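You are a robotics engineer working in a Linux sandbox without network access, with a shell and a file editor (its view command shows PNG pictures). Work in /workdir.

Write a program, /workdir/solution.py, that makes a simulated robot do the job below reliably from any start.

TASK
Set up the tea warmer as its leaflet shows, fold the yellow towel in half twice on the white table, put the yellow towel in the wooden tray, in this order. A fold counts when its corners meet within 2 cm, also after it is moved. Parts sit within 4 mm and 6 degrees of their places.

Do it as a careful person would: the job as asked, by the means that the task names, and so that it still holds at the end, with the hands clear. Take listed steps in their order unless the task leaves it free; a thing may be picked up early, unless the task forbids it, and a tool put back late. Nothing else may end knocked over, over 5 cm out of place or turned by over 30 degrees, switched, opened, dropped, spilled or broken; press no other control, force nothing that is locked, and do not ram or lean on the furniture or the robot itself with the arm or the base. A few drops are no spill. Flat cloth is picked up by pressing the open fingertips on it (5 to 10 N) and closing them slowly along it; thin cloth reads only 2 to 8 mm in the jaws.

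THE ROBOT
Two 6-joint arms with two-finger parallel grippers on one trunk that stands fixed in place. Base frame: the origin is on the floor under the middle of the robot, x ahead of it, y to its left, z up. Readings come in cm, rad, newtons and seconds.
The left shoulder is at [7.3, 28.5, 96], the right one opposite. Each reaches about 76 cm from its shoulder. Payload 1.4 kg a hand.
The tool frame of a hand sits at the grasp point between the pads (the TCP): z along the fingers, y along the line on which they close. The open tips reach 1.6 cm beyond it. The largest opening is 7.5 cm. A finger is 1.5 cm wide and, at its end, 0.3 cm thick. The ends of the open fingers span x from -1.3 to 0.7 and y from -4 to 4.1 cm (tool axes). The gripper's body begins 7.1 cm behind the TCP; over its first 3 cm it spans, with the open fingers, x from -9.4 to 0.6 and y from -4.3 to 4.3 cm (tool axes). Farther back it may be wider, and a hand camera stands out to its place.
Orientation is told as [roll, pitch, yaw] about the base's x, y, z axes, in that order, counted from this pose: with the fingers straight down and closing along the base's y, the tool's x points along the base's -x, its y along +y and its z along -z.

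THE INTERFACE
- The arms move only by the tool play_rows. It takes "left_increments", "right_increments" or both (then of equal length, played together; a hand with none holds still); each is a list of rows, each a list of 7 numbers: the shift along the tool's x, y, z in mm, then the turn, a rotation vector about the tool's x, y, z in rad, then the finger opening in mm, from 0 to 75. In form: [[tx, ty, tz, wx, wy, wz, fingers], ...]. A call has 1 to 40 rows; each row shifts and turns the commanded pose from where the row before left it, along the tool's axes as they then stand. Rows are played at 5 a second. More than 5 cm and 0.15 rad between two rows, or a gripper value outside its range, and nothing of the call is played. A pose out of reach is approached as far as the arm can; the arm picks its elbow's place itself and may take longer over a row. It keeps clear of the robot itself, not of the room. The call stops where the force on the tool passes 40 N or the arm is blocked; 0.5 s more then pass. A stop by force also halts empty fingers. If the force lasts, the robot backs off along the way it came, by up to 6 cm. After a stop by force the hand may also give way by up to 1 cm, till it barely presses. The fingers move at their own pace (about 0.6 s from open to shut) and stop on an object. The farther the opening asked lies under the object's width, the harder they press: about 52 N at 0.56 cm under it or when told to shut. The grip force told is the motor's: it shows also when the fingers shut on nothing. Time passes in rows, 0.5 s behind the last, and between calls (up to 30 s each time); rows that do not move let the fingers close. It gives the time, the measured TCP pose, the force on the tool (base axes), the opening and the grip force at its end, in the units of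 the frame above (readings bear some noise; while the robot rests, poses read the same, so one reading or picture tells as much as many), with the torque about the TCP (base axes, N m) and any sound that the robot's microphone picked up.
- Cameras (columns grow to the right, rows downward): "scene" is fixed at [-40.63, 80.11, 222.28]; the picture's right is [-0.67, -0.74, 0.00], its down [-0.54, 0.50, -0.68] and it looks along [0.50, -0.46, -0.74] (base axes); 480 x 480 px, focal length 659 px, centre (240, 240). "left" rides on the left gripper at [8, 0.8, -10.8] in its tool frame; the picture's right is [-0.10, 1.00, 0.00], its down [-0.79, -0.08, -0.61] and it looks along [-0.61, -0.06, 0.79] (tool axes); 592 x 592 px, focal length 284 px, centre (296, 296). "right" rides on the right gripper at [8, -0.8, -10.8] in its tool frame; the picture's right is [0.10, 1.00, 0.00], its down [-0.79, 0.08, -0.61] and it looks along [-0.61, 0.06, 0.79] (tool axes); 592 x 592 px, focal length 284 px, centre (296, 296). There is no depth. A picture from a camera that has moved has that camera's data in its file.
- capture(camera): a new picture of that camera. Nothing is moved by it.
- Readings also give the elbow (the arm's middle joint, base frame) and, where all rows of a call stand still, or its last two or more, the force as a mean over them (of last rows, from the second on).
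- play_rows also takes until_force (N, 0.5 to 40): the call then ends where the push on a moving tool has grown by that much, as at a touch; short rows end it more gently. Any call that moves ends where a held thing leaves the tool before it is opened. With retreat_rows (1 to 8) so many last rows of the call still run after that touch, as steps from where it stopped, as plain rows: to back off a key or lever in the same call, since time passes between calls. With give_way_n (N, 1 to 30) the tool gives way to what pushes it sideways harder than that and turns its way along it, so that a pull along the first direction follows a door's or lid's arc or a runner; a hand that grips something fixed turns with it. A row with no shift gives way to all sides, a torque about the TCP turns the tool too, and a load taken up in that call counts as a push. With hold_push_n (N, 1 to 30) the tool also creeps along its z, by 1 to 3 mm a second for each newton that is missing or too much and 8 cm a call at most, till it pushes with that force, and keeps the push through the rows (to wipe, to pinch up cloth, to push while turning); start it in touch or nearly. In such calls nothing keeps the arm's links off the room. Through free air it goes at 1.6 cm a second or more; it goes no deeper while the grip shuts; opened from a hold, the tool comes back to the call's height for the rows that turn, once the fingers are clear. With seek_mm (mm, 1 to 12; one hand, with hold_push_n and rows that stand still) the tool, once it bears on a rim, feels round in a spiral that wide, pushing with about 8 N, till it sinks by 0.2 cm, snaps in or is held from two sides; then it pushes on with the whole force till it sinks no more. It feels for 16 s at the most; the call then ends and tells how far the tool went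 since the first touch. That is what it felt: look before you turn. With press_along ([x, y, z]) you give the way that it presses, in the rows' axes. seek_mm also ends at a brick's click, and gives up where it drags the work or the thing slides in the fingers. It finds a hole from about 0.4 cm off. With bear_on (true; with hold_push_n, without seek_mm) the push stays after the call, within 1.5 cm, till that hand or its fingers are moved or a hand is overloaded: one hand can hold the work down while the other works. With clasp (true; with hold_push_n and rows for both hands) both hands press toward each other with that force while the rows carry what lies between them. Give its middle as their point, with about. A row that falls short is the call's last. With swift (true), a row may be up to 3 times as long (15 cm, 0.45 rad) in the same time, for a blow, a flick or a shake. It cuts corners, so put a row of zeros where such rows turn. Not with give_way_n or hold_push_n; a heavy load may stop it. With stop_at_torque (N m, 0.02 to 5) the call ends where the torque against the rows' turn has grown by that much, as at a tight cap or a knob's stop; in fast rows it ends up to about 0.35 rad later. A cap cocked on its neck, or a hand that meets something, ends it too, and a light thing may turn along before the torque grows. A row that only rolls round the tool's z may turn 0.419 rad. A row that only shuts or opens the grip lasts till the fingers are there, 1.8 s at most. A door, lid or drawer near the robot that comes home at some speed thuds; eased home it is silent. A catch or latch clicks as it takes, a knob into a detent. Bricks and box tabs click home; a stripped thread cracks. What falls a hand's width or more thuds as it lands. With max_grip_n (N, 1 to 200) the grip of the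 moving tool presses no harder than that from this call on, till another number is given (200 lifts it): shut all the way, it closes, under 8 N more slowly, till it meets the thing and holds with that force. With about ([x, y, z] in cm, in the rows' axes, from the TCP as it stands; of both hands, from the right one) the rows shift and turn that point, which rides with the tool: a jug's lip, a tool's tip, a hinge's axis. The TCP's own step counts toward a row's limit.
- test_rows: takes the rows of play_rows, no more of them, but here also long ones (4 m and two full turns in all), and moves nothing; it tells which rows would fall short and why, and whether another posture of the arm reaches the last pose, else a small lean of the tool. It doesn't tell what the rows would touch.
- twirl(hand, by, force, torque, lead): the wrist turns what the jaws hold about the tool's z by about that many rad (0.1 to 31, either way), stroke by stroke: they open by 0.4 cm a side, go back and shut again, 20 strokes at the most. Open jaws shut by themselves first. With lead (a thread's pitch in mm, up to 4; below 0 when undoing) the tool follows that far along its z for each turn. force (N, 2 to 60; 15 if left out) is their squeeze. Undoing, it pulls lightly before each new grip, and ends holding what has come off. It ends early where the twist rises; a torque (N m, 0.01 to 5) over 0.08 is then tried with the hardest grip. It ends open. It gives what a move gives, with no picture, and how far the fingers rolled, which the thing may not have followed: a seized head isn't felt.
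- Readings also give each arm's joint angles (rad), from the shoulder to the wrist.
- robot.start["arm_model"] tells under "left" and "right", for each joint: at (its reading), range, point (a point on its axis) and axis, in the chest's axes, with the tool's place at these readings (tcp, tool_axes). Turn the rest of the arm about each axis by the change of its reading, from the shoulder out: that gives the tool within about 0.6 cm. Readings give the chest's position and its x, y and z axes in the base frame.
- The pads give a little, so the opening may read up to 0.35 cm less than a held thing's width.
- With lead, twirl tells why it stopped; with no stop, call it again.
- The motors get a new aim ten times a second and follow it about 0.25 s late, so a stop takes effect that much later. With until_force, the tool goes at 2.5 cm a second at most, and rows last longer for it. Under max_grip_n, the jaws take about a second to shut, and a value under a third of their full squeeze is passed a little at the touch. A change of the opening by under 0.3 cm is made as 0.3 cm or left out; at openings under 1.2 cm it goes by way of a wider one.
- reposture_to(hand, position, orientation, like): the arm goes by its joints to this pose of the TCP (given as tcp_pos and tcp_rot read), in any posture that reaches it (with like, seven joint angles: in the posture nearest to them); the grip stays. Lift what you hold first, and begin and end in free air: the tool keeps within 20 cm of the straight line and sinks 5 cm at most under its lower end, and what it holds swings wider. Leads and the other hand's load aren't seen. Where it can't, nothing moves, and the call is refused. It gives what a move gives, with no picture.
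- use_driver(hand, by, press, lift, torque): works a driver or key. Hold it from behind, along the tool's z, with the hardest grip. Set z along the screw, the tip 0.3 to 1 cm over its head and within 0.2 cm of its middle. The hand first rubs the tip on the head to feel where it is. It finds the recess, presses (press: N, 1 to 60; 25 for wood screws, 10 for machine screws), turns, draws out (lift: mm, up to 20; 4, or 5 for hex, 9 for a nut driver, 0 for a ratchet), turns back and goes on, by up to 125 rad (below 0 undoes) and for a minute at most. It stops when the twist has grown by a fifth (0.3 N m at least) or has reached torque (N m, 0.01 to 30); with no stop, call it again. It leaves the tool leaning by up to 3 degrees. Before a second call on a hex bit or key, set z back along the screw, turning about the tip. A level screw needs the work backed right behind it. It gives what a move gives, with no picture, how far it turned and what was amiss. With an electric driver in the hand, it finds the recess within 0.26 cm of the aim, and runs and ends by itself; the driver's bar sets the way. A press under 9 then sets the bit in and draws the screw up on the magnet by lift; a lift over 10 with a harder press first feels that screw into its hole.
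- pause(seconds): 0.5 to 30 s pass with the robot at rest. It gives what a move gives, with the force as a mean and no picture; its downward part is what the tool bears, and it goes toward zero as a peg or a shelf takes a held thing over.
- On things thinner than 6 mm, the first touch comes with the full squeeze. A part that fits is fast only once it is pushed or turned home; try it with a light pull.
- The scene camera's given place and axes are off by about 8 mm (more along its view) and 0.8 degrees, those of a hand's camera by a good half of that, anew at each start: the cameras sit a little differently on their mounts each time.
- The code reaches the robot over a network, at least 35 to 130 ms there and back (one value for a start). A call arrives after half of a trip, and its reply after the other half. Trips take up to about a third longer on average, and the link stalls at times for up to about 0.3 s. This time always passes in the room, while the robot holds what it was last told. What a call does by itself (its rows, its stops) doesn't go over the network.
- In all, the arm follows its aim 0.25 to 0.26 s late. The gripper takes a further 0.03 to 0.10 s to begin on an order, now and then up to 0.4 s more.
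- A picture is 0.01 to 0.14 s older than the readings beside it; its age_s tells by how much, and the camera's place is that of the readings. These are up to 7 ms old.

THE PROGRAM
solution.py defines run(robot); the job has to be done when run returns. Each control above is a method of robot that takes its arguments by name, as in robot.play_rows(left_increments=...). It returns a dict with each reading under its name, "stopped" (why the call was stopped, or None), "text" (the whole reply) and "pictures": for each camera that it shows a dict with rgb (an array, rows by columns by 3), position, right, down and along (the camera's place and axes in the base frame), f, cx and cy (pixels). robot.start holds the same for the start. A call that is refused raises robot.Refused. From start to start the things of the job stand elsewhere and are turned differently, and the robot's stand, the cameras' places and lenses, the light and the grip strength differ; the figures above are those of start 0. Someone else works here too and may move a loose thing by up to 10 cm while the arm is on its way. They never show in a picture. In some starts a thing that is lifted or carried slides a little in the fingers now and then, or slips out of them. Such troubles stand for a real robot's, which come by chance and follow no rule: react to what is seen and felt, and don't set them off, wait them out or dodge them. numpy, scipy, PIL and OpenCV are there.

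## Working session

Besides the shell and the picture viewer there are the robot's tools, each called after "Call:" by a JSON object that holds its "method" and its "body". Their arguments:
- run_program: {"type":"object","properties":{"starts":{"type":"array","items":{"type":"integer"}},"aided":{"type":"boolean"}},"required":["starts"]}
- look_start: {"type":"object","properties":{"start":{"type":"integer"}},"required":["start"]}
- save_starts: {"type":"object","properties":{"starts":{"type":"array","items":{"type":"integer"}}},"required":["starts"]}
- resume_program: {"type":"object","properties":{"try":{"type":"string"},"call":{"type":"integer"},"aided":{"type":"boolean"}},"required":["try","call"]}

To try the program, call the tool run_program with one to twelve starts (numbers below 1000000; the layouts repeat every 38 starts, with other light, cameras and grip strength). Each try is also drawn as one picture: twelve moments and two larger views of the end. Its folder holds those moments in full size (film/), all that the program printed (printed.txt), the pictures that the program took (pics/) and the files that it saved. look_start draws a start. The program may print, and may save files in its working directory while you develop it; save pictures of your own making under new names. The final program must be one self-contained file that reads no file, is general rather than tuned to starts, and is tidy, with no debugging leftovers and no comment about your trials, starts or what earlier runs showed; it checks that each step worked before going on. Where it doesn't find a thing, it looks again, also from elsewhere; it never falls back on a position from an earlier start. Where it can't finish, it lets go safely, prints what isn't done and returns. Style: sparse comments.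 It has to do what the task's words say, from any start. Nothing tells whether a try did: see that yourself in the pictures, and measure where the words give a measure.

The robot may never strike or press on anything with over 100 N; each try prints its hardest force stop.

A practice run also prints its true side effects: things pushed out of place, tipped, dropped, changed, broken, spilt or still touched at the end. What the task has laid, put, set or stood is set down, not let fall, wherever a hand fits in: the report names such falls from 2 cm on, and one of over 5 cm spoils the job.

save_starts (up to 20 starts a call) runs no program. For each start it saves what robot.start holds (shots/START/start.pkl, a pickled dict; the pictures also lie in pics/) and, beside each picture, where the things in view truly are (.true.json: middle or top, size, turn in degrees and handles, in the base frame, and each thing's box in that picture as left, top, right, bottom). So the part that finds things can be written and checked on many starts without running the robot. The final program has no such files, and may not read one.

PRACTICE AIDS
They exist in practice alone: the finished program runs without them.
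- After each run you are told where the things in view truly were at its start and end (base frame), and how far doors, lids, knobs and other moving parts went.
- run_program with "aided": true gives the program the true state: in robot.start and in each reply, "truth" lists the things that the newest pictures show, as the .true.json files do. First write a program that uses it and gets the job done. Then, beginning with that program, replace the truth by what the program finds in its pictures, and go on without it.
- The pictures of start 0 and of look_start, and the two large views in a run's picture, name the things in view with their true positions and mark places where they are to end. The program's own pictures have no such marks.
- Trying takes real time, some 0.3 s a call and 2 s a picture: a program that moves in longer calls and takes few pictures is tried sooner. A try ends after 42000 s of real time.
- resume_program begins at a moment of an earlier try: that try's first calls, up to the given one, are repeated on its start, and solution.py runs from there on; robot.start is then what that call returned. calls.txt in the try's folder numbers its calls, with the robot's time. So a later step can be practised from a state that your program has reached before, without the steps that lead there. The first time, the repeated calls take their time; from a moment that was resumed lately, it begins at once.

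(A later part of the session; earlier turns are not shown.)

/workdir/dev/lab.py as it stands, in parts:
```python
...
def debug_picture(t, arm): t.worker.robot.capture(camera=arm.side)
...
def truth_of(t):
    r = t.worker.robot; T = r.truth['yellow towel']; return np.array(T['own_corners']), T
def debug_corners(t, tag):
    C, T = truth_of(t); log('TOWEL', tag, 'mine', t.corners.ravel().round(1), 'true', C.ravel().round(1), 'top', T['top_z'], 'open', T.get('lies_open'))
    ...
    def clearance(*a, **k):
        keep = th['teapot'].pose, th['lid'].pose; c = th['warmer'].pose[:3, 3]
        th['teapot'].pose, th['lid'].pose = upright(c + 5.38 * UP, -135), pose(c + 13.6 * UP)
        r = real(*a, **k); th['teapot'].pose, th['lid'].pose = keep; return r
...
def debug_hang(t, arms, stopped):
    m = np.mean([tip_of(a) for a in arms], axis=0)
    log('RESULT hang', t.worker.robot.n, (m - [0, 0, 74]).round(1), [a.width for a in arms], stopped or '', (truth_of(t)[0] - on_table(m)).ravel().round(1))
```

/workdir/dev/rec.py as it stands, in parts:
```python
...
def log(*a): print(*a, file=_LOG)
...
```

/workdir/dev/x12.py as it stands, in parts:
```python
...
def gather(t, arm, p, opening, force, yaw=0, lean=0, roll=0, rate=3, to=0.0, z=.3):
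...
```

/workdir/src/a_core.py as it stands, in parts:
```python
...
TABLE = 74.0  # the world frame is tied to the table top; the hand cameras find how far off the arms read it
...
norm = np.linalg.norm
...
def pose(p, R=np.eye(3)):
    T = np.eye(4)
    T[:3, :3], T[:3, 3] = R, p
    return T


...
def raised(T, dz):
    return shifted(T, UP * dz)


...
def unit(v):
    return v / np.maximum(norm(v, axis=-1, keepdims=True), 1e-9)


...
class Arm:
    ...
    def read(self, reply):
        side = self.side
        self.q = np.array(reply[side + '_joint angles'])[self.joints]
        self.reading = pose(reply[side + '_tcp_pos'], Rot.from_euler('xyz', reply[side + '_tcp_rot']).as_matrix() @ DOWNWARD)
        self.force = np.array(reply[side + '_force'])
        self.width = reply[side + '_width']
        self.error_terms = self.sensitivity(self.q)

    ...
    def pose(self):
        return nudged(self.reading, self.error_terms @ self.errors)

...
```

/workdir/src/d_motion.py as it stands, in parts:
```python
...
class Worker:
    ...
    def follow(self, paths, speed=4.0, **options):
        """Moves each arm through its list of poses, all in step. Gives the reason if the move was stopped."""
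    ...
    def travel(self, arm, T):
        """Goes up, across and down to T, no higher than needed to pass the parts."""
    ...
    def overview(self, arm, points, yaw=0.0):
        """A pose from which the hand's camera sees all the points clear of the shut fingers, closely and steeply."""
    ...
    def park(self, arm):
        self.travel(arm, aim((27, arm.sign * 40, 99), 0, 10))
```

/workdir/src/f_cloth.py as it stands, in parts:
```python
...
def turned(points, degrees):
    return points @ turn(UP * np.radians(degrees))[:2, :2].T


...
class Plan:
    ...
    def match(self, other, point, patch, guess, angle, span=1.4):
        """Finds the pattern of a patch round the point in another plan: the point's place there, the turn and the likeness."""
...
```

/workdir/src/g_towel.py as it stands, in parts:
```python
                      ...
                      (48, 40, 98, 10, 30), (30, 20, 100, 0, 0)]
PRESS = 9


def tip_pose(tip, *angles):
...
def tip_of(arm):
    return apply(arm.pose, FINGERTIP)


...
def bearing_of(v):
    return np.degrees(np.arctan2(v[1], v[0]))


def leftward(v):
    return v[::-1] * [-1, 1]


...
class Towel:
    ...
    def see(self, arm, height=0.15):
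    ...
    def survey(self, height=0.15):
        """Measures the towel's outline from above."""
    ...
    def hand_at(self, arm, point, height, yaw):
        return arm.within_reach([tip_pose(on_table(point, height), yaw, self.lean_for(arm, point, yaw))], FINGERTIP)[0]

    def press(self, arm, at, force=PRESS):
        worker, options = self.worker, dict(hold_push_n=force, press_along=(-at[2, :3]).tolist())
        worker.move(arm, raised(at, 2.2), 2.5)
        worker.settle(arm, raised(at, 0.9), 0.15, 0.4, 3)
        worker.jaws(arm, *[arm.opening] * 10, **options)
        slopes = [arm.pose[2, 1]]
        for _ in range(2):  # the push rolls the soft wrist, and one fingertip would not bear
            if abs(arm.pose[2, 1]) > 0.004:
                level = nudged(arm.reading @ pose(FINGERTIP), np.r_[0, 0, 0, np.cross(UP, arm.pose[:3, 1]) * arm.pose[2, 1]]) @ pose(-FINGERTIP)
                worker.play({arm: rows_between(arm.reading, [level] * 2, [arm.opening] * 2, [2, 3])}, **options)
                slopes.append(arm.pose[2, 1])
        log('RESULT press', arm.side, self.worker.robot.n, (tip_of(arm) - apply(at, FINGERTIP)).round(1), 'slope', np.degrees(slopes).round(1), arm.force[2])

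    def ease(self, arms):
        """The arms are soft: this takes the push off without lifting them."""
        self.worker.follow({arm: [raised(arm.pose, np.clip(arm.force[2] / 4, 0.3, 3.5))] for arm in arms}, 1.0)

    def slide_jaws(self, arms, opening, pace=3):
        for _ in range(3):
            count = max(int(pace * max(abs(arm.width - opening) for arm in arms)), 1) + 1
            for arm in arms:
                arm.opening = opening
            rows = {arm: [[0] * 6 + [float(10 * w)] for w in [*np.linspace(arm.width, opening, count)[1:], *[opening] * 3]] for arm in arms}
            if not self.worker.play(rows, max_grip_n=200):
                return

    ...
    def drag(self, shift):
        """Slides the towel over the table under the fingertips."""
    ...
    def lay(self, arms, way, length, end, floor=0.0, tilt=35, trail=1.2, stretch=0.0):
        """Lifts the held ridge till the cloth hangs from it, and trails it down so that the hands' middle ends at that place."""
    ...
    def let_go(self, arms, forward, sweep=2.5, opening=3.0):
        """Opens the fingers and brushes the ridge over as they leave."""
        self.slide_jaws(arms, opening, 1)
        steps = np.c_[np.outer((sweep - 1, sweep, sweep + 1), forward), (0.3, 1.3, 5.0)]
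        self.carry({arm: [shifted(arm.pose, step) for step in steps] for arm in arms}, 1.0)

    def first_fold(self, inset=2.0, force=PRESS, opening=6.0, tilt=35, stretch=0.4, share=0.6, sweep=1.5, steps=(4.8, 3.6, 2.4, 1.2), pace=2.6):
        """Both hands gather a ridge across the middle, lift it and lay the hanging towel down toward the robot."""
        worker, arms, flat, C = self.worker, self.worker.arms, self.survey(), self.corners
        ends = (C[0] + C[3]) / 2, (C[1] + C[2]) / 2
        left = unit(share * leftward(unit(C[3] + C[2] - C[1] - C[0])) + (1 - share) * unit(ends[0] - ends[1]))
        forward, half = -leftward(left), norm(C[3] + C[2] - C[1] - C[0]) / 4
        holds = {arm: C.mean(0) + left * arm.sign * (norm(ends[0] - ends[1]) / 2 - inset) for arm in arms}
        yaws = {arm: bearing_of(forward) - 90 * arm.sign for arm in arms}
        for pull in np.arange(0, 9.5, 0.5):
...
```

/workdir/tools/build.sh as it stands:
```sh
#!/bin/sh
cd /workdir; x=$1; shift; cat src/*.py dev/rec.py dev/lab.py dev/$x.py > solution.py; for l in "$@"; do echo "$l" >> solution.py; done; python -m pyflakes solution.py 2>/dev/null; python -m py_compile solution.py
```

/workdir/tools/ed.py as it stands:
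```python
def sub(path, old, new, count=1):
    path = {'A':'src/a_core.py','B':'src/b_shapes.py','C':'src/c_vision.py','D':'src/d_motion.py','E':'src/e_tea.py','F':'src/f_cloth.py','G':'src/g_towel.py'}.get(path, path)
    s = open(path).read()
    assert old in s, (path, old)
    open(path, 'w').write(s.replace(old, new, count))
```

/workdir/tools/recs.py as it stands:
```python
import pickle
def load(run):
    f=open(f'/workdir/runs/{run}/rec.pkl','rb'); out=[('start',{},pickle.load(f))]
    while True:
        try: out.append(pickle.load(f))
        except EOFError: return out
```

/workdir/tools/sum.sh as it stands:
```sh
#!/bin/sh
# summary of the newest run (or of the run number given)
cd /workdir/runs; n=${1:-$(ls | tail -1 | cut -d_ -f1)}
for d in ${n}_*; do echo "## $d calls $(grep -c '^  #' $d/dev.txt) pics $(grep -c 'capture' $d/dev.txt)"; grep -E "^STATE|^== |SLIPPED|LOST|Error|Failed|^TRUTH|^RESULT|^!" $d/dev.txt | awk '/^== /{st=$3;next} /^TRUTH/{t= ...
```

Call:
{"method": "run_program", "body": {"starts": [2,12,18], "aided": true}}

```text
start 2: the program ran to its end; ended at 141 s after 78 calls; force stops 0; side effects: none; picture: runs/040_start2/film.png
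truly, at the start (base frame, cm): green tea warmer middle [54.0, -24.5, 76.5], turned -45.0 degrees; tealight middle [42.3, -26.7, 74.8], turned -85.0 degrees; cross grate middle [37.0, -39.5, 74.6], turned -41.0 degrees; green teapot middle [51.7, -51.4, 78.4], turned -172.0 degrees; ginger piece middle [34.2, -28.8, 74.8], turned -87.0 degrees; steel infuser middle [51.6, -36.6, 77.0], turned -94.0 degrees; blooming tea ball middle [39.9, -19.5, 76.0], turned -99.0 degrees; green teapot lid middle [35.8, -56.7, 75.9], turned -76.0 degrees; yellow towel middle [51.5, 2.9, 74.1], its own corners [[35.4, 21.2, 74.2], [36.6, -15.0, 74.3], [66.7, -14.9, 74.1], [65.5, 21.4, 74.1]], 100% lying open; white table top [56.5, -8.0, 74.0], turned -90.0 degrees; towel tray top [52.9, 33.0, 74.5], turned -1.0 degrees; little dish middle [39.9, -19.5, 74.6], turned -99.0 degrees; gingerbread roof middle [31.5, -80.5, 75.2], turned 0.0 degrees; lower tree half middle [45.5, -76.1, 78.7], turned -90.0 degrees; gingerbread fence middle [40.5, -80.5, 76.9], turned -90.0 degrees; wooden tray middle [52.9, 33.0, 75.2], turned -1.0 degrees
truly, at the end (base frame, cm): green tea warmer middle [54.0, -24.5, 76.5], turned -45.0 degrees; tealight middle [42.3, -26.7, 74.8], turned -85.0 degrees; cross grate middle [37.0, -39.5, 74.6], turned -41.0 degrees; green teapot middle [51.7, -51.4, 78.4], turned -172.0 degrees; ginger piece middle [34.2, -28.8, 74.8], turned -87.0 degrees; steel infuser middle [51.6, -36.6, 77.0], turned -94.0 degrees; blooming tea ball middle [39.9, -19.5, 76.0], turned -99.0 degrees; green teapot lid middle [35.8, -56.7, 75.9], turned -76.0 degrees; yellow towel middle [42.7, 2.5, 74.4], its own corners [[50.8, 20.9, 74.1], [48.9, -15.3, 74.1], [48.0, -15.7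, 74.3], [48.8, 20.4, 74.3]], 48% lying open; white table top [56.5, -8.0, 74.0], turned -90.0 degrees; towel tray top [52.9, 33.0, 74.5], turned -1.0 degrees; little dish middle [39.9, -19.5, 74.6], turned -99.0 degrees; wooden tray middle [52.9, 33.0, 75.2], turned -1.0 degrees

start 12: the program ran to its end; ended at 149 s after 77 calls; force stops 0; side effects: none; picture: runs/040_start12/film.png
truly, at the start (base frame, cm): green tea warmer middle [44.0, -24.5, 76.5], turned -45.0 degrees; tealight middle [32.3, -27.3, 74.8], turned -89.0 degrees; cross grate middle [28.0, -36.6, 74.6], turned -45.0 degrees; green teapot middle [41.5, -46.5, 78.4], turned 179.0 degrees; ginger piece middle [23.8, -34.6, 74.8], turned -93.0 degrees; steel infuser middle [43.0, -35.5, 77.0], turned -90.0 degrees; blooming tea ball middle [27.8, -19.6, 76.0], turned -93.0 degrees; green teapot lid middle [25.7, -55.0, 75.9], turned -112.0 degrees; yellow towel middle [41.5, 2.9, 74.1], its own corners [[25.4, 21.2, 74.2], [26.6, -15.0, 74.3], [56.7, -14.9, 74.1], [55.5, 21.4, 74.1]], 100% lying open; white table top [46.5, -8.0, 74.0], turned -90.0 degrees; towel tray top [44.8, 32.6, 74.5], turned 0.0 degrees; little dish middle [27.8, -19.6, 74.6], turned -93.0 degrees; teapot leaflet middle [63.9, -38.0, 85.4], turned -90.0 degrees; wooden tray middle [44.8, 32.6, 75.2], turned 0.0 degrees
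truly, at the end (base frame, cm): green tea warmer middle [44.0, -24.5, 76.5], turned -45.0 degrees; tealight middle [32.3, -27.3, 74.8], turned -89.0 degrees; cross grate middle [28.0, -36.6, 74.6], turned -45.0 degrees; green teapot middle [41.5, -46.5, 78.4], turned 179.0 degrees; ginger piece middle [23.8, -34.6, 74.8], turned -93.0 degrees; steel infuser middle [43.0, -35.5, 77.0], turned -90.0 degrees; blooming tea ball middle [27.8, -19.6, 76.0], turned -93.0 degrees; green teapot lid middle [25.7, -55.0, 75.9], turned -112.0 degrees; yellow towel middle [34.0, 2.3, 74.2], its own corners [[41.3, 20.9, 74.1], [40.6, -15.1, 74.1], [40.8, -16.0, 74.2], [41.4, 20.0, 74.3]], 53% lying open; white table top [46.5, -8.0, 74.0], turned -90.0 degrees; towel tray top [44.8, 32.6, 74.5], turned 0.0 degrees; little dish middle [27.8, -19.6, 74.6], turned -93.0 degrees; wooden tray middle [44.8, 32.6, 75.2], turned 0.0 degrees; teapot leaflet middle [63.9, -38.0, 85.4], turned -90.0 degrees; lower tree half middle [35.5, -76.1, 78.7], turned -90.0 degrees

start 18: the program ran to its end; ended at 139 s after 78 calls; force stops 0; side effects: none; picture: runs/040_start18/film.png
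truly, at the start (base frame, cm): green tea warmer middle [54.0, -29.5, 76.5], turned -45.0 degrees; tealight middle [38.1, -34.3, 74.8], turned -101.0 degrees; cross grate middle [38.2, -42.5, 74.6], turned -43.0 degrees; green teapot middle [53.9, -52.0, 78.4], turned 180.0 degrees; ginger piece middle [39.4, -62.1, 74.8], turned -1.0 degrees; steel infuser middle [52.6, -41.0, 77.0], turned -89.0 degrees; blooming tea ball middle [37.0, -25.7, 76.0], turned -99.0 degrees; green teapot lid middle [48.6, -63.3, 75.9], turned 177.0 degrees; yellow towel middle [51.5, -2.1, 74.1], its own corners [[35.4, 16.2, 74.2], [36.6, -20.0, 74.3], [66.7, -19.9, 74.1], [65.5, 16.4, 74.1]], 100% lying open; white table top [56.5, -13.0, 74.0], turned -90.0 degrees; towel tray top [53.9, 28.2, 74.5], turned 1.0 degrees; little dish middle [37.0, -25.7, 74.6], turned -99.0 degrees; gingerbread roof middle [31.5, -85.5, 75.2], turned 0.0 degrees; lower tree half middle [45.5, -81.1, 78.7], turned -90.0 degrees; wooden tray middle [53.9, 28.2, 75.2], turned 1.0 degrees; gingerbread fence middle [40.5, -85.5, 76.9], turned -90.0 degrees
truly, at the end (base frame, cm): green tea warmer middle [54.0, -29.5, 76.5], turned -45.0 degrees; tealight middle [38.1, -34.3, 74.8], turned -101.0 degrees; cross grate middle [38.2, -42.5, 74.6], turned -43.0 degrees; green teapot middle [53.9, -52.0, 78.4], turned 180.0 degrees; ginger piece middle [39.4, -62.1, 74.8], turned -1.0 degrees; steel infuser middle [52.6, -41.0, 77.0], turned -89.0 degrees; blooming tea ball middle [37.0, -25.7, 76.0], turned -99.0 degrees; green teapot lid middle [48.6, -63.3, 75.9], turned 177.0 degrees; yellow towel middle [41.3, -2.8, 74.3], its own corners [[48.3, 14.0, 74.1], [40.2, -21.4, 74.1], [49.7, -21.0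, 74.1], [51.1, 15.2, 74.1]], 59% lying open; white table top [56.5, -13.0, 74.0], turned -90.0 degrees; towel tray top [53.9, 28.2, 74.5], turned 1.0 degrees; little dish middle [37.0, -25.7, 74.6], turned -99.0 degrees; wooden tray middle [53.9, 28.2, 75.2], turned 1.0 degrees
```

```bash
cd /workdir && tools/sum.sh | grep -v "RESULT match\|variant\|pull\|STATE" | cut -c3-; cat > tools/cap.sh <<'E'
#!/bin/sh
# cap.sh run pattern [n]: number of the picture taken before the n-th line that matches
awk -v p="$2" -v n=${3:-1} '/ capture /{c=substr($1,2)} $0~p{if(++k==n){print c; exit}}' /workdir/runs/$1/dev.txt
E
chmod +x tools/cap.sh; python tools/pm.py 7 280 140,110,452,370 $(for s in 2 18; do n=$(tools/cap.sh 040_start$s "RESULT halves"); echo 040_start$s:$n-$((n+21))l 040_start$s:$n-$((n+21))r; done)
```

```text
 040_start12 calls 86 pics 33
RESULT press left 31 [ 0.1 -0.1 -0. ] slope [-0.1] 3.9
RESULT press left 44 [ 0.1 -0.   0.1] slope [ 0.2  0.2 -0.1] 8.9
RESULT under [-0.24  0.05]
RESULT press right 50 [ 0.2  0.  -0.1] slope [-0.1] 7.4
RESULT under [-0.18 -0.26]
RESULT halves l 3.51 [ 0.96  1.    0.98  0.46 -1.    0.98] slope -0.1 F 10.8 z 0.14
RESULT halves r 3.44 [ 0.56 -1.    0.96  0.55 -1.    0.99] slope -0.1 F 8.8 z 0.02
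RESULT    true [ 0.7  0.6 -0.4 -0.5] hands 0.1 -0.1
RESULT halves l 2.24 [ 1.6   0.5   0.98  1.   -1.    0.98] slope -0.1 F 9.1 z 0.15
RESULT halves r 2.26 [ 1.05  0.5   0.97  1.14 -1.    0.99] slope -0.2 F 9.9 z 0.02
RESULT    true [ 1.4  1.1 -1.  -1.2] hands 0.1 -0.2
RESULT halves l 1.14 [ 2.26  0.5   0.91  1.91 -1.    0.98] slope 0.1 F 9.5 z 0.14
RESULT halves r 1.1 [ 1.92  0.5   0.97  1.74 -1.5   0.98] slope -0.4 F 9.8 z 0.01
RESULT    true [ 2.2  1.8 -1.7 -1.9] hands 0.1 -0.1
RESULT halves l 0.21 [ 1.67  0.5   0.98  2.11 -1.    0.98] slope -0.6 F 0.3 z 1.11
RESULT halves r 0.19 [ 2.01 -1.5   0.96  1.59 -1.5   0.98] slope -0.3 F 0.1 z 0.88
RESULT    true [ 2.2  1.6 -1.9 -1.6] hands -0.1 -0.1
RESULT hang 67 [44.1  2.9 17.2] [0.21, 0.19]  [ -1.4  18.3   3.3  -0.9 -17.8   3.7   0.3 -18.9   4.1  -0.2  17.3   3.4]
RESULT hang 70 [28.8  2.7  1.3] [0.21, 0.19]  [ 12.5  18.2   0.1  11.7 -17.8   0.1  12.  -18.7   0.2  12.6  17.3   0.3]
RESULT hang 74 [26.   2.6  6.1] [1.99, 1.99]  [ 15.3  18.3   0.1  14.6 -17.7   0.1  14.8 -18.6   0.2  15.4  17.4   0.3]
RESULT fold1 # 77 0-3 [-0.1  0.9 -0.2] 1-2 [-0.2  0.9 -0.1] top 75.5 open 0.53

 040_start18 calls 88 pics 35
RESULT press left 32 [ 0.  -0.1 -0.2] slope [0.1] 3.8
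RESULT press left 42 [ 0.3  0.  -0.1] slope [0.2] 6.9
RESULT under [-0.3   0.02]
RESULT press right 48 [-0.1  0.1  0.1] slope [0.1] 9.2
RESULT under [ 0.19 -0.04]
RESULT halves l 4.82 [ 0.37 -0.5   0.96  0.37  0.    0.98] slope 0.3 F 7.6 z 0.05
RESULT halves r 4.76 [ 0.62 -2.    0.95  1.02  2.5   0.97] slope 0.0 F 7.6 z 0.24
RESULT    true [ 0.5  0.5 -0.9  0.3] hands -0.0 -0.0
RESULT halves l 3.53 [ 0.15 -1.    0.96  1.1   1.    0.98] slope 0.1 F 6.9 z 0.03
RESULT halves r 3.5 [ 1.25 -3.5   0.94  1.54  2.5   0.97] slope 0.1 F 9.3 z 0.25
RESULT    true [ 1.1  1.1 -1.6  0.5] hands -0.1 0.0
RESULT halves l 2.27 [ 0.7  -1.5   0.96  1.69  0.    0.98] slope 0.0 F 6.5 z 0.02
RESULT halves r 2.35 [ 1.85 -3.    0.94  2.29  2.5   0.97] slope -0.0 F 8.1 z 0.25
RESULT    true [ 1.7  1.9 -2.2 -0.1] hands -0.1 0.0
RESULT halves l 1.09 [ 1.28 -1.5   0.96  2.41  1.    0.97] slope 0.1 F 7.5 z 0.01
RESULT halves r 1.12 [ 2.27 -3.    0.96  2.97  5.    0.89] slope -0.3 F 9.1 z 0.25
RESULT    true [ 2.7  2.8 -2.6 -0.7] hands -0.1 0.1
RESULT halves l 0.22 [ 1.57 -1.    0.97  2.14 -0.5   0.98] slope -0.1 F 0.5 z 0.18
RESULT halves r 0.22 [ 2.35 -3.5   0.96  2.67  6.    0.95] slope 0.4 F 0.0 z 0.81
RESULT    true [ 2.5  2.1 -3.  -1. ] hands -0.0 -0.2
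RESULT hang 68 [53.1 -2.6 16.5] [0.22, 0.22]  [  0.2  18.    3.2  -4.1 -17.4   6.6  -4.4 -15.3   0.1   4.5  18.7   4. ]
RESULT hang 71 [38.7 -2.9  1.3] [0.22, 0.22]  [ 10.2  16.2   0.1   1.1 -18.8   0.1  11.1 -18.3   0.1  12.4  17.8   0.1]
RESULT hang 75 [36.1 -3.1  6.1] [2.02, 2.02]  [ 12.2  17.1   0.1   4.1 -18.3   0.1  13.6 -17.9   0.1  15.   18.3   0.1]
RESULT fold1 # 78 0-3 [-2.8 -1.2  0. ] 1-2 [-9.5 -0.4  0. ] top 76.9 open 0.59

 040_start2 calls 88 pics 35
RESULT press left 31 [ 0.1 -0.1 -0.1] slope [0.1] 4.8
RESULT press left 41 [0.1 0.1 0. ] slope [0.1] 8.5
RESULT under [-0.05 -0.08]
RESULT press right 48 [-0.1  0.  -0.1] slope [0.3 0.1] 9.2
RESULT under [-0.08  0.16]
RESULT halves l 4.72 [0.76 0.5  0.98 0.41 0.5  0.99] slope 0.3 F 7.9 z 0.22
RESULT halves r 4.64 [ 0.76 -1.    0.98  0.66 -0.5   0.99] slope -0.2 F 8.9 z 0.23
RESULT    true [ 0.7  0.5 -0.8 -0.5] hands -0.0 -0.1
RESULT halves l 3.59 [1.3  0.   0.98 1.05 1.5  0.98] slope 0.7 F 7.9 z 0.24
RESULT halves r 3.48 [ 1.35 -1.5   0.98  1.3   0.    0.99] slope -0.4 F 9.8 z 0.22
RESULT    true [ 1.4  1.1 -1.4 -1. ] hands 0.1 -0.1
RESULT halves l 2.24 [2.02 1.   0.98 1.77 0.5  0.98] slope 0.3 F 8.1 z 0.23
RESULT halves r 2.35 [ 1.87 -1.    0.98  1.82 -0.5   0.99] slope -0.4 F 8.8 z 0.22
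RESULT    true [ 2.   1.7 -2.  -1.8] hands -0.0 -0.1
RESULT halves l 1.16 [ 2.48 -0.5   0.98  1.53  1.    0.99] slope 1.1 F 7.4 z 0.2
RESULT halves r 1.19 [ 3.64 -7.5   0.94  2.78  1.5   0.98] slope -0.6 F 9.5 z 0.19
RESULT    true [ 2.   2.8 -4.  -1.8] hands 0.3 0.0
RESULT halves l 0.22 [3.04 0.   0.97 0.84 3.   0.99] slope 0.7 F 0.7 z 0.28
RESULT halves r 0.24 [ 3.89 -7.5   0.9   3.14  4.    0.97] slope -0.6 F 0.2 z 0.3
RESULT    true [ 1.2  3.3 -4.4 -2.6] hands 0.2 0.0
RESULT hang 68 [54.2  2.2 16.6] [0.22, 0.24]  [ -2.9  18.3   1.7  -3.5 -16.7   4.8  -0.3 -17.9   6.1  -1.4  18.2   4.8]
RESULT hang 71 [39.9  2.6  1.2] [0.22, 0.24]  [ 11.5  18.    0.1   8.7 -18.2   0.1   7.8 -18.5   0.3   9.5  17.7   0.3]
RESULT hang 75 [37.2  2.4  5.7] [2.02, 2.05]  [ 13.6  18.5   0.1  11.7 -17.7   0.1  10.8 -18.1   0.3  11.6  18.    0.3]
RESULT fold1 # 78 0-3 [ 2.   0.5 -0.2] 1-2 [ 0.9  0.4 -0.2] top 77.0 open 0.48
```

View /workdir/view/m.png

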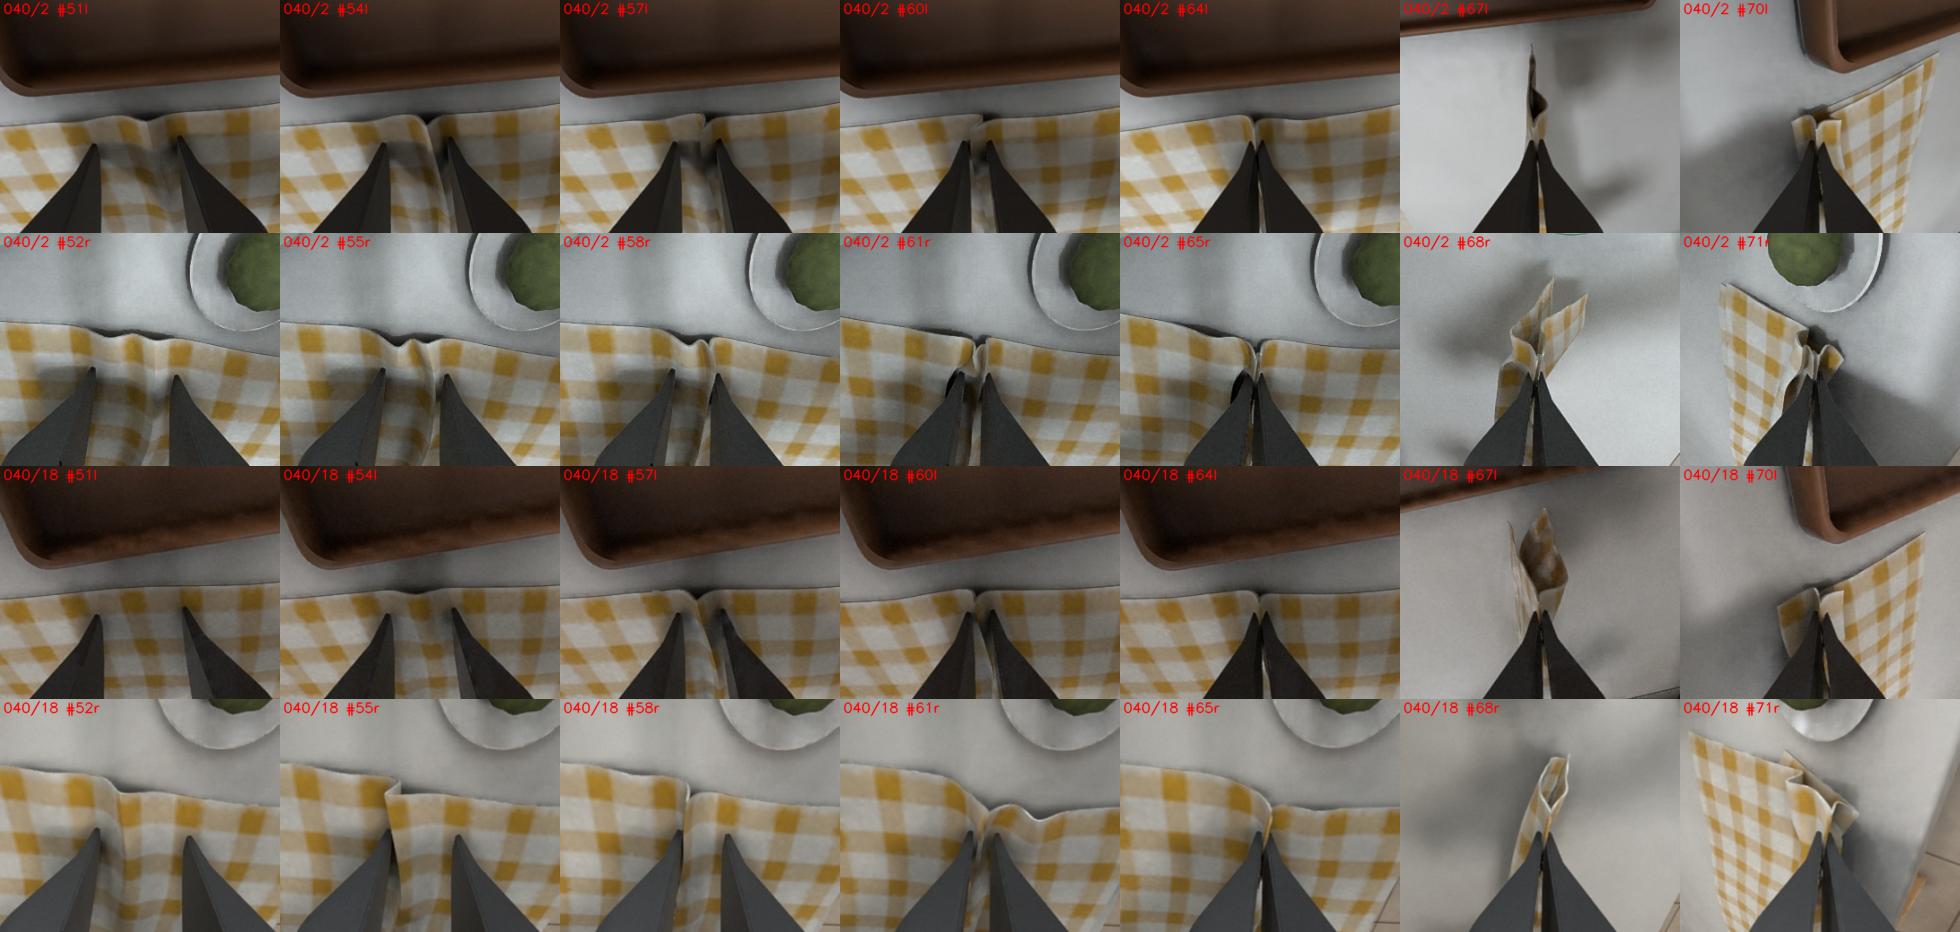

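```bash
cd /workdir; grep -h "TOWEL\|RESULT match\|RESULT pull" runs/040_start18/dev.txt runs/039_start18/dev.txt runs/038_start18/dev.txt runs/040_start12/dev.txt| cut -c1-200; ls runs/040_start18/plan_*; python tools/pm.py 3 600 full 040_start18:p27,p37,37,p45,45,49
```

```text
TOWEL survey mine [ 35.2  16.2  36.3 -19.9  66.8 -19.8  65.6  16.5] true [ 35.4  16.2  74.2  36.6 -20.   74.3  66.7 -19.9  74.1  65.5  16.4  74.1] top 74.3 open 1.0
RESULT pull 7.5
TOWEL pulled mine [ 28.9  16.4  28.1 -19.7  58.6 -21.2  59.3  15.2] true [ 29.4  16.2  74.1  28.8 -19.9  73.5  58.7 -21.1  74.1  59.4  14.7  74.1] top 74.4 open 1.0
RESULT match [0.25 0.05] 0.0 0.97
RESULT match [-1.35 -0.9 ] -1.0 0.93
TOWEL survey mine [ 37.5  16.   30.2 -19.8  48.9 -20.8  51.2  14.9] true [ 48.3  14.   74.1  40.2 -21.4  74.1  49.7 -21.   74.1  51.1  15.2  74.1] top 76.9 open 0.59
TOWEL survey mine [ 35.   15.   35.  -21.1  65.4 -21.8  65.3  14.5] true [ 35.4  16.2  74.2  36.6 -20.   74.3  66.7 -19.9  74.1  65.5  16.4  74.1] top 74.3 open 1.0
RESULT pull 7.5
TOWEL pulled mine [ 29.8  14.9  27.6 -21.   57.8 -23.7  60.1  12.5] true [ 30.5  16.1  74.2  29.2 -20.1  74.   59.2 -21.8  74.1  60.5  14.1  74.1] top 74.5 open 1.0
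RESULT match [0.35 0.3 ] -0.5 0.97
RESULT match [0.1  0.35] -1.0 0.97
TOWEL rough mine [ 32.9  15.2  34.8 -16.2  58.3 -14.8  56.4  16.6] true [ 52.6  17.5  75.8  34.7  -3.   74.3  59.7 -11.1  74.1  53.2  15.7  74.6] top 81.1 open 0.49
TOWEL survey mine [ 35.   15.   35.2 -21.1  65.7 -21.7  65.3  14.7] true [ 35.4  16.2  74.2  36.6 -20.   74.3  66.7 -19.9  74.1  65.5  16.4  74.1] top 74.3 open 1.0
RESULT pull 7.5
TOWEL pulled mine [ 28.9  15.2  27.6 -20.9  58.  -22.7  59.1  13.6] true [ 29.5  16.1  74.2  29.2 -20.   74.   59.2 -20.9  74.1  59.5  15.   74.1] top 74.4 open 1.0
RESULT match [0.3  0.15] -0.5 0.97
RESULT match [0.25 0.3 ] -0.5 0.97
TOWEL survey mine [ 25.6  21.   26.5 -14.9  57.  -14.7  55.8  21.2] true [ 25.4  21.2  74.2  26.6 -15.   74.3  56.7 -14.9  74.1  55.5  21.4  74.1] top 74.3 open 1.0
RESULT pull 7.5
TOWEL pulled mine [ 18.9  20.8  19.5 -15.1  50.  -15.2  49.1  20.8] true [ 18.8  20.8  73.9  19.8 -15.5  74.2  49.9 -15.2  74.1  48.8  20.6  74.1] top 74.4 open 1.0
RESULT match [0.1  0.05] 0.0 0.98
RESULT match [ 0.1  -0.15] 0.5 0.97
TOWEL survey mine [ 26.8  20.2  26.1 -15.8  40.8 -15.7  41.4  20.7] true [ 41.3  20.9  74.1  40.6 -15.1  74.1  40.8 -16.   74.2  41.4  20.   74.3] top 75.5 open 0.53
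runs/040_start18/plan_019.jpg
runs/040_start18/plan_021.jpg
runs/040_start18/plan_023.jpg
runs/040_start18/plan_025.jpg
runs/040_start18/plan_027.jpg
runs/040_start18/plan_037.jpg
runs/040_start18/plan_039.jpg
runs/040_start18/plan_043.jpg
runs/040_start18/plan_045.jpg
runs/040_start18/plan_049.jpg
runs/040_start18/plan_051.jpg
runs/040_start18/plan_052.jpg
runs/040_start18/plan_054.jpg
runs/040_start18/plan_055.jpg
runs/040_start18/plan_057.jpg
runs/040_start18/plan_058.jpg
runs/040_start18/plan_060.jpg
runs/040_start18/plan_061.jpg
runs/040_start18/plan_064.jpg
runs/040_start18/plan_065.jpg
runs/040_start18/plan_078.jpg
```

```bash
cd /workdir && python - <<'E'
import sys; sys.path.insert(0,'tools')
from ed import sub
s=open('src/g_towel.py').read()
a=s.index("    def ease(self, arms):"); b=s.index("    def slide_jaws(")
s=s[:a]+'''    def ease(self, arms):
        """The arms are soft: this takes the push off till the fingertips are just clear."""
        clear = {arm: arm.pose[2, 3] + 0.2 for arm in arms}
        for _ in range(10):
            low = [arm for arm in arms if arm.pose[2, 3] < clear[arm]]
            if not low:
                return
            self.worker.follow({arm: [raised(arm.pose, max(0.35, arm.force[2] / 4 - 1))] for arm in low}, 1.0)

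'''+s[b:]
a=s.index("    def first_fold(")
s=s[:a]+'''    def gather(self, holds, strokes, force, angle=0.0):
        """Pushes up a ridge through the points of a plan that the holds name, and grips it."""
        arms, depth = list(holds), 0.0
        for count, (opening, end) in enumerate(strokes):
            if count:
                self.slide_jaws(arms, opening, 1)
            for arm in arms:
                if count:
                    self.press(arm, holds[arm].pose, force)
            debug_picture(self, arms[0]); before = truth_of(self)[0]
            self.slide_jaws(arms, end)
            self.ease(arms)
            depth += (opening - end) / 2
            if count == len(strokes) - 1:
                self.slide_jaws(arms, 0.0)
                depth += end / 2 - 0.4
            for arm in arms:
                plan, hold, found = self.see(arm, holds[arm].height), holds[arm], []
                for side in (1, -1):
                    patch = np.array([hold.across * a * side + leftward(hold.across) * b for a in np.arange(depth + 2.5, depth + 10, 0.3) for b in np.arange(-5, 5, 0.3)])
                    point, turn, fit = hold.plan.match(plan, hold.point, patch, tip_of(arm)[:2] - hold.across * side * (depth - 0.2), angle)
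                    found += [(tip_of(arm)[:2] - point) @ hold.across * side, turn - angle, fit]
                log('RESULT fed', arm.side[0], arm.width, np.array(found), 'd', round(found[0] - found[3], 2), 'z', round(tip_of(arm)[2] - 74, 1))
            log('RESULT   true', (truth_of(self)[0] - before)[:, :2].T.round(1).ravel())
        return depth

    def first_fold(self, inset=2.0, force=PRESS, strokes=((4.8, 2.4),), tilt=35, stretch=0.4, share=0.0, sweep=1.5):
        """Both hands gather a ridge across the middle, lift it and lay the hanging towel down toward the robot."""
        worker, arms, flat, C = self.worker, self.worker.arms, self.survey(), self.corners
        ends = (C[0] + C[3]) / 2, (C[1] + C[2]) / 2
        left = unit(share * leftward(unit(C[3] + C[2] - C[1] - C[0])) + (1 - share) * unit(ends[0] - ends[1]))
        forward, half = -leftward(left), norm(C[3] + C[2] - C[1] - C[0]) / 4
        points = {arm: C.mean(0) + left * arm.sign * (norm(ends[0] - ends[1]) / 2 - inset) for arm in arms}
        yaws = {arm: bearing_of(forward) - 90 * arm.sign for arm in arms}
        for pull in np.arange(0, 9.5, 0.5):
            poses = [self.hand_at(arm, points[arm] - forward * pull, height, yaws[arm]) for arm in arms for height in (0, 5)]
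            if self.world.clearance(poses, 5.0).min() > 1.3 and min(-T[2, 2] for T in poses) > 0.88:
                break
        self.drag(-forward * (pull + 0.8))
        self.corners = C - forward * pull
        self.left.opening = 0.0
        worker.travel(self.left, worker.overview(self.left, np.insert(self.corners, 2, TABLE, axis=1)))
        plan = self.see(self.left)
        far = [plan.corner(self.corners, i) for i in (2, 3)]
        angle = bearing_of(far[1] - far[0]) - bearing_of(C[3] - C[2])
        self.corners = turned(C - C[2:].mean(0), angle) + np.mean(far, axis=0)
        debug_corners(self, 'pulled')
        holds = {}
        for arm, i in zip(arms, (3, 2)):
            arm.opening, offset = strokes[0][0], turned(points[arm] - C[i], angle)
            worker.travel(arm, self.hand_at(arm, self.corners[i] + offset, 9, yaws[arm] + angle))
            plan = self.see(arm)
            corner = plan.corner(self.corners, i)
            patch = np.array([forward * a - left * arm.sign * b for a in np.arange(-9, 9, 0.4) for b in np.arange(-inset - 0.5, 6, 0.4)])
            point, turn, fit = flat.match(plan, points[arm], patch, corner + offset, angle)
            log('RESULT match', corner - self.corners[i], point - corner - offset, round(turn - angle, 1), round(fit, 2))
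            holds[arm] = Hold(flat, points[arm], forward, 0.15, self.hand_at(arm, point, 0.15, yaws[arm] + angle))
            self.press(arm, holds[arm].pose, force)
        depth = self.gather(holds, strokes, force, angle)
        middle = np.mean([tip_of(arm)[:2] for arm in arms], axis=0)
        end = middle + forward * ((C[:2].mean(0) - middle) @ forward + 2.5)
        self.lay(arms, -forward, half - depth, end, 0, tilt, stretch=stretch)
        self.let_go(arms, -forward, sweep, 2.0)
        self.corners = np.vstack([C[:2], C[2:] - forward * half])
        worker.park(self.right)

    def second_fold(self, strokes=((7.5, 2.4),), hold=7.3, tilt=35, force=PRESS, sweep=2.5):
        """One hand gathers a ridge across the strip, lifts it and lays the hanging towel down toward the tray."""
        worker, arm, C = self.worker, self.left, self.corners
        forward = -leftward(unit(C[3] - C[2]))
        arm.opening = strokes[0][0]
        worker.travel(arm, self.hand_at(arm, C.mean(0) + forward * 5, 16, bearing_of(forward)))
        plan = self.see(arm, 0.3)
        seen = [plan.corner(C, i) for i in (2, 3)]
        log('   open corners', C[2:].ravel().round(1), seen[0], seen[1], truth_of(self)[0][:, :2].ravel())
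        C[2:] = [C[i] if corner is None else corner for i, corner in zip((2, 3), seen)]
        left, half = unit(C[3] - C[2]), norm(C[3] - C[2]) / 2
        forward = -leftward(left)
        point, yaw = C[2:].mean(0) - forward * hold, bearing_of(forward)
        holds = {arm: Hold(plan, point, left, 0.3, self.hand_at(arm, point, 0.3, yaw))}
        self.press(arm, holds[arm].pose, force)
        depth = self.gather(holds, strokes, force)
        self.lay([arm], left, half - depth, point + left * (half - 7), 0, tilt, 1.3)
        self.let_go([arm], left, sweep)
        self.corners = np.array([C[0], (C[0] + C[1]) / 2, (C[2] + C[3]) / 2, C[3]]) - left * 4
'''
open('src/g_towel.py','w').write(s)
sub('G','PRESS = 9\n','''PRESS = 9
Hold = namedtuple('Hold', 'plan point across height pose')
''')
sub('G',"log('RESULT press', arm.side","log('   press', arm.side")
sub('dev/lab.py',"log('RESULT hang'","log('   hang'")
E
tools/build.sh x13 "VAR={2:({},{}),18:({},dict(strokes=((4.8,2.4),(6.5,2.4)))),12:(dict(strokes=((4.2,2.0),)),dict(strokes=((4.8,2.4),(6.5,2.4)))),34:(dict(strokes=((4.8,1.6),)),dict(force=14))}"
```

```text
(no output)
```

Call:
{"method": "run_program", "body": {"starts": [2,12,18,34], "aided": true}}

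```text
start 2: the program ran to its end; ended at 186 s after 102 calls; force stops 0; side effects: none; picture: runs/041_start2/film.png
truly, at the start (base frame, cm): green tea warmer middle [54.0, -24.5, 76.5], turned -45.0 degrees; tealight middle [42.3, -26.7, 74.8], turned -85.0 degrees; cross grate middle [37.0, -39.5, 74.6], turned -41.0 degrees; green teapot middle [51.7, -51.4, 78.4], turned -172.0 degrees; ginger piece middle [34.2, -28.8, 74.8], turned -87.0 degrees; steel infuser middle [51.6, -36.6, 77.0], turned -94.0 degrees; blooming tea ball middle [39.9, -19.5, 76.0], turned -99.0 degrees; green teapot lid middle [35.8, -56.7, 75.9], turned -76.0 degrees; yellow towel middle [51.5, 2.9, 74.1], its own corners [[35.4, 21.2, 74.2], [36.6, -15.0, 74.3], [66.7, -14.9, 74.1], [65.5, 21.4, 74.1]], 100% lying open; white table top [56.5, -8.0, 74.0], turned -90.0 degrees; towel tray top [52.9, 33.0, 74.5], turned -1.0 degrees; little dish middle [39.9, -19.5, 74.6], turned -99.0 degrees; gingerbread roof middle [31.5, -80.5, 75.2], turned 0.0 degrees; lower tree half middle [45.5, -76.1, 78.7], turned -90.0 degrees; gingerbread fence middle [40.5, -80.5, 76.9], turned -90.0 degrees; wooden tray middle [52.9, 33.0, 75.2], turned -1.0 degrees
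truly, at the end (base frame, cm): green tea warmer middle [54.0, -24.5, 76.5], turned -45.0 degrees; tealight middle [42.3, -26.7, 74.8], turned -85.0 degrees; cross grate middle [37.0, -39.5, 74.6], turned -41.0 degrees; green teapot middle [51.7, -51.4, 78.4], turned -172.0 degrees; ginger piece middle [34.2, -28.8, 74.8], turned -87.0 degrees; steel infuser middle [51.6, -36.6, 77.0], turned -94.0 degrees; blooming tea ball middle [39.9, -19.5, 76.0], turned -99.0 degrees; green teapot lid middle [35.8, -56.7, 75.9], turned -76.0 degrees; yellow towel middle [44.5, 8.5, 74.5], its own corners [[50.5, -1.0, 74.1], [52.0, -0.3, 74.1], [53.1, 0.4, 74.1], [50.8, 1.5, 74.1]], 28% lying open; white table top [56.5, -8.0, 74.0], turned -90.0 degrees; towel tray top [52.9, 33.0, 74.5], turned -1.0 degrees; little dish middle [39.9, -19.5, 74.6], turned -99.0 degrees; wooden tray middle [52.9, 33.0, 75.2], turned -1.0 degrees

start 12: the program ran to its end; ended at 208 s after 113 calls; force stops 0; side effects: none; picture: runs/041_start12/film.png
truly, at the start (base frame, cm): green tea warmer middle [44.0, -24.5, 76.5], turned -45.0 degrees; tealight middle [32.3, -27.3, 74.8], turned -89.0 degrees; cross grate middle [28.0, -36.6, 74.6], turned -45.0 degrees; green teapot middle [41.5, -46.5, 78.4], turned 179.0 degrees; ginger piece middle [23.8, -34.6, 74.8], turned -93.0 degrees; steel infuser middle [43.0, -35.5, 77.0], turned -90.0 degrees; blooming tea ball middle [27.8, -19.6, 76.0], turned -93.0 degrees; green teapot lid middle [25.7, -55.0, 75.9], turned -112.0 degrees; yellow towel middle [41.5, 2.9, 74.1], its own corners [[25.4, 21.2, 74.2], [26.6, -15.0, 74.3], [56.7, -14.9, 74.1], [55.5, 21.4, 74.1]], 100% lying open; white table top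 [46.5, -8.0, 74.0], turned -90.0 degrees; towel tray top [44.8, 32.6, 74.5], turned 0.0 degrees; little dish middle [27.8, -19.6, 74.6], turned -93.0 degrees; teapot leaflet middle [63.9, -38.0, 85.4], turned -90.0 degrees; wooden tray middle [44.8, 32.6, 75.2], turned 0.0 degrees
truly, at the end (base frame, cm): green tea warmer middle [44.0, -24.5, 76.5], turned -45.0 degrees; tealight middle [32.3, -27.3, 74.8], turned -89.0 degrees; cross grate middle [28.0, -36.6, 74.6], turned -45.0 degrees; green teapot middle [41.5, -46.5, 78.4], turned 179.0 degrees; ginger piece middle [23.8, -34.6, 74.8], turned -93.0 degrees; steel infuser middle [43.0, -35.5, 77.0], turned -90.0 degrees; blooming tea ball middle [27.8, -19.6, 76.0], turned -93.0 degrees; green teapot lid middle [25.7, -55.0, 75.9], turned -112.0 degrees; yellow towel middle [35.1, 4.6, 75.5], its own corners [[34.3, 8.7, 74.1], [39.4, -7.3, 74.1], [43.4, -0.3, 74.1], [42.9, 2.4, 74.1]], 27% lying open; white table top [46.5, -8.0, 74.0], turned -90.0 degrees; towel tray top [44.8, 32.6, 74.5], turned 0.0 degrees; little dish middle [27.8, -19.6, 74.6], turned -93.0 degrees; wooden tray middle [44.8, 32.6, 75.2], turned 0.0 degrees; teapot leaflet middle [63.9, -38.0, 85.4], turned -90.0 degrees; lower tree half middle [35.5, -76.1, 78.7], turned -90.0 degrees

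start 18: the program ran to its end; ended at 201 s after 117 calls; force stops 0; side effects: none; picture: runs/041_start18/film.png
truly, at the start (base frame, cm): green tea warmer middle [54.0, -29.5, 76.5], turned -45.0 degrees; tealight middle [38.1, -34.3, 74.8], turned -101.0 degrees; cross grate middle [38.2, -42.5, 74.6], turned -43.0 degrees; green teapot middle [53.9, -52.0, 78.4], turned 180.0 degrees; ginger piece middle [39.4, -62.1, 74.8], turned -1.0 degrees; steel infuser middle [52.6, -41.0, 77.0], turned -89.0 degrees; blooming tea ball middle [37.0, -25.7, 76.0], turned -99.0 degrees; green teapot lid middle [48.6, -63.3, 75.9], turned 177.0 degrees; yellow towel middle [51.5, -2.1, 74.1], its own corners [[35.4, 16.2, 74.2], [36.6, -20.0, 74.3], [66.7, -19.9, 74.1], [65.5, 16.4, 74.1]], 100% lying open; white table top [56.5, -13.0, 74.0], turned -90.0 degrees; towel tray top [53.9, 28.2, 74.5], turned 1.0 degrees; little dish middle [37.0, -25.7, 74.6], turned -99.0 degrees; gingerbread roof middle [31.5, -85.5, 75.2], turned 0.0 degrees; lower tree half middle [45.5, -81.1, 78.7], turned -90.0 degrees; wooden tray middle [53.9, 28.2, 75.2], turned 1.0 degrees; gingerbread fence middle [40.5, -85.5, 76.9], turned -90.0 degrees
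truly, at the end (base frame, cm): green tea warmer middle [54.0, -29.5, 76.5], turned -45.0 degrees; tealight middle [38.1, -34.3, 74.8], turned -101.0 degrees; cross grate middle [38.2, -42.5, 74.6], turned -43.0 degrees; green teapot middle [53.9, -52.0, 78.4], turned 180.0 degrees; ginger piece middle [39.4, -62.1, 74.8], turned -1.0 degrees; steel infuser middle [52.6, -41.0, 77.0], turned -89.0 degrees; blooming tea ball middle [37.0, -25.7, 76.0], turned -99.0 degrees; green teapot lid middle [48.6, -63.3, 75.9], turned 177.0 degrees; yellow towel middle [46.9, 5.6, 75.7], its own corners [[51.7, 8.0, 74.1], [43.1, -1.0, 76.1], [55.9, -0.4, 74.1], [52.4, 6.1, 74.2]], 20% lying open; white table top [56.5, -13.0, 74.0], turned -90.0 degrees; towel tray top [53.9, 28.2, 74.5], turned 1.0 degrees; wooden tray middle [53.9, 28.2, 75.2], turned 1.0 degrees; little dish middle [37.0, -25.7, 74.6], turned -99.0 degrees

start 34: the program ran to its end; ended at 173 s after 95 calls; force stops 0; side effects: none; picture: runs/041_start34/film.png
truly, at the start (base frame, cm): green tea warmer middle [59.0, -14.5, 76.5], turned -45.0 degrees; tealight middle [46.7, -18.7, 74.8], turned -90.0 degrees; cross grate middle [43.4, -26.0, 74.6], turned -40.0 degrees; green teapot middle [58.9, -37.0, 78.4], turned 180.0 degrees; ginger piece middle [47.7, -27.3, 74.8], turned -78.0 degrees; steel infuser middle [58.0, -25.5, 77.0], turned -90.0 degrees; blooming tea ball middle [45.4, -9.0, 76.0], turned -86.0 degrees; green teapot lid middle [42.7, -44.3, 75.9], turned 121.0 degrees; yellow towel middle [56.5, 12.9, 74.1], its own corners [[40.4, 31.2, 74.2], [41.6, -5.0, 74.3], [71.7, -4.9, 74.1], [70.5, 31.4, 74.1]], 100% lying open; white table top [61.5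, 2.0, 74.0], turned -90.0 degrees; towel tray top [54.1, 43.7, 74.5], turned 1.0 degrees; gingerbread roof middle [36.5, -70.5, 75.2], turned 0.0 degrees; little dish middle [45.4, -9.0, 74.6], turned -86.0 degrees; lower tree half middle [50.5, -66.1, 78.7], turned -90.0 degrees; gingerbread fence middle [45.5, -70.5, 76.9], turned -90.0 degrees; pointed tree half middle [50.5, -74.9, 79.0], turned -90.0 degrees
truly, at the end (base frame, cm): green tea warmer middle [59.0, -14.5, 76.5], turned -45.0 degrees; tealight middle [46.7, -18.7, 74.8], turned -90.0 degrees; cross grate middle [43.4, -26.0, 74.6], turned -40.0 degrees; green teapot middle [58.9, -37.0, 78.4], turned 180.0 degrees; ginger piece middle [47.7, -27.3, 74.8], turned -78.0 degrees; steel infuser middle [58.0, -25.5, 77.0], turned -90.0 degrees; blooming tea ball middle [45.4, -9.0, 76.0], turned -86.0 degrees; green teapot lid middle [42.7, -44.3, 75.9], turned 121.0 degrees; yellow towel middle [47.7, 19.9, 74.9], its own corners [[55.4, 11.9, 74.1], [52.2, 9.3, 74.1], [54.4, 9.4, 74.1], [55.0, 14.8, 74.1]], 29% lying open; white table top [61.5, 2.0, 74.0], turned -90.0 degrees; little dish middle [45.4, -9.0, 74.6], turned -86.0 degrees; wooden tray middle [54.1, 43.7, 75.2], turned 1.0 degrees; gingerbread roof middle [36.5, -70.5, 75.2], turned 0.0 degrees; lower tree half middle [50.5, -66.1, 78.7], turned -90.0 degrees; gingerbread fence middle [45.5, -70.5, 76.9], turned -90.0 degrees
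```

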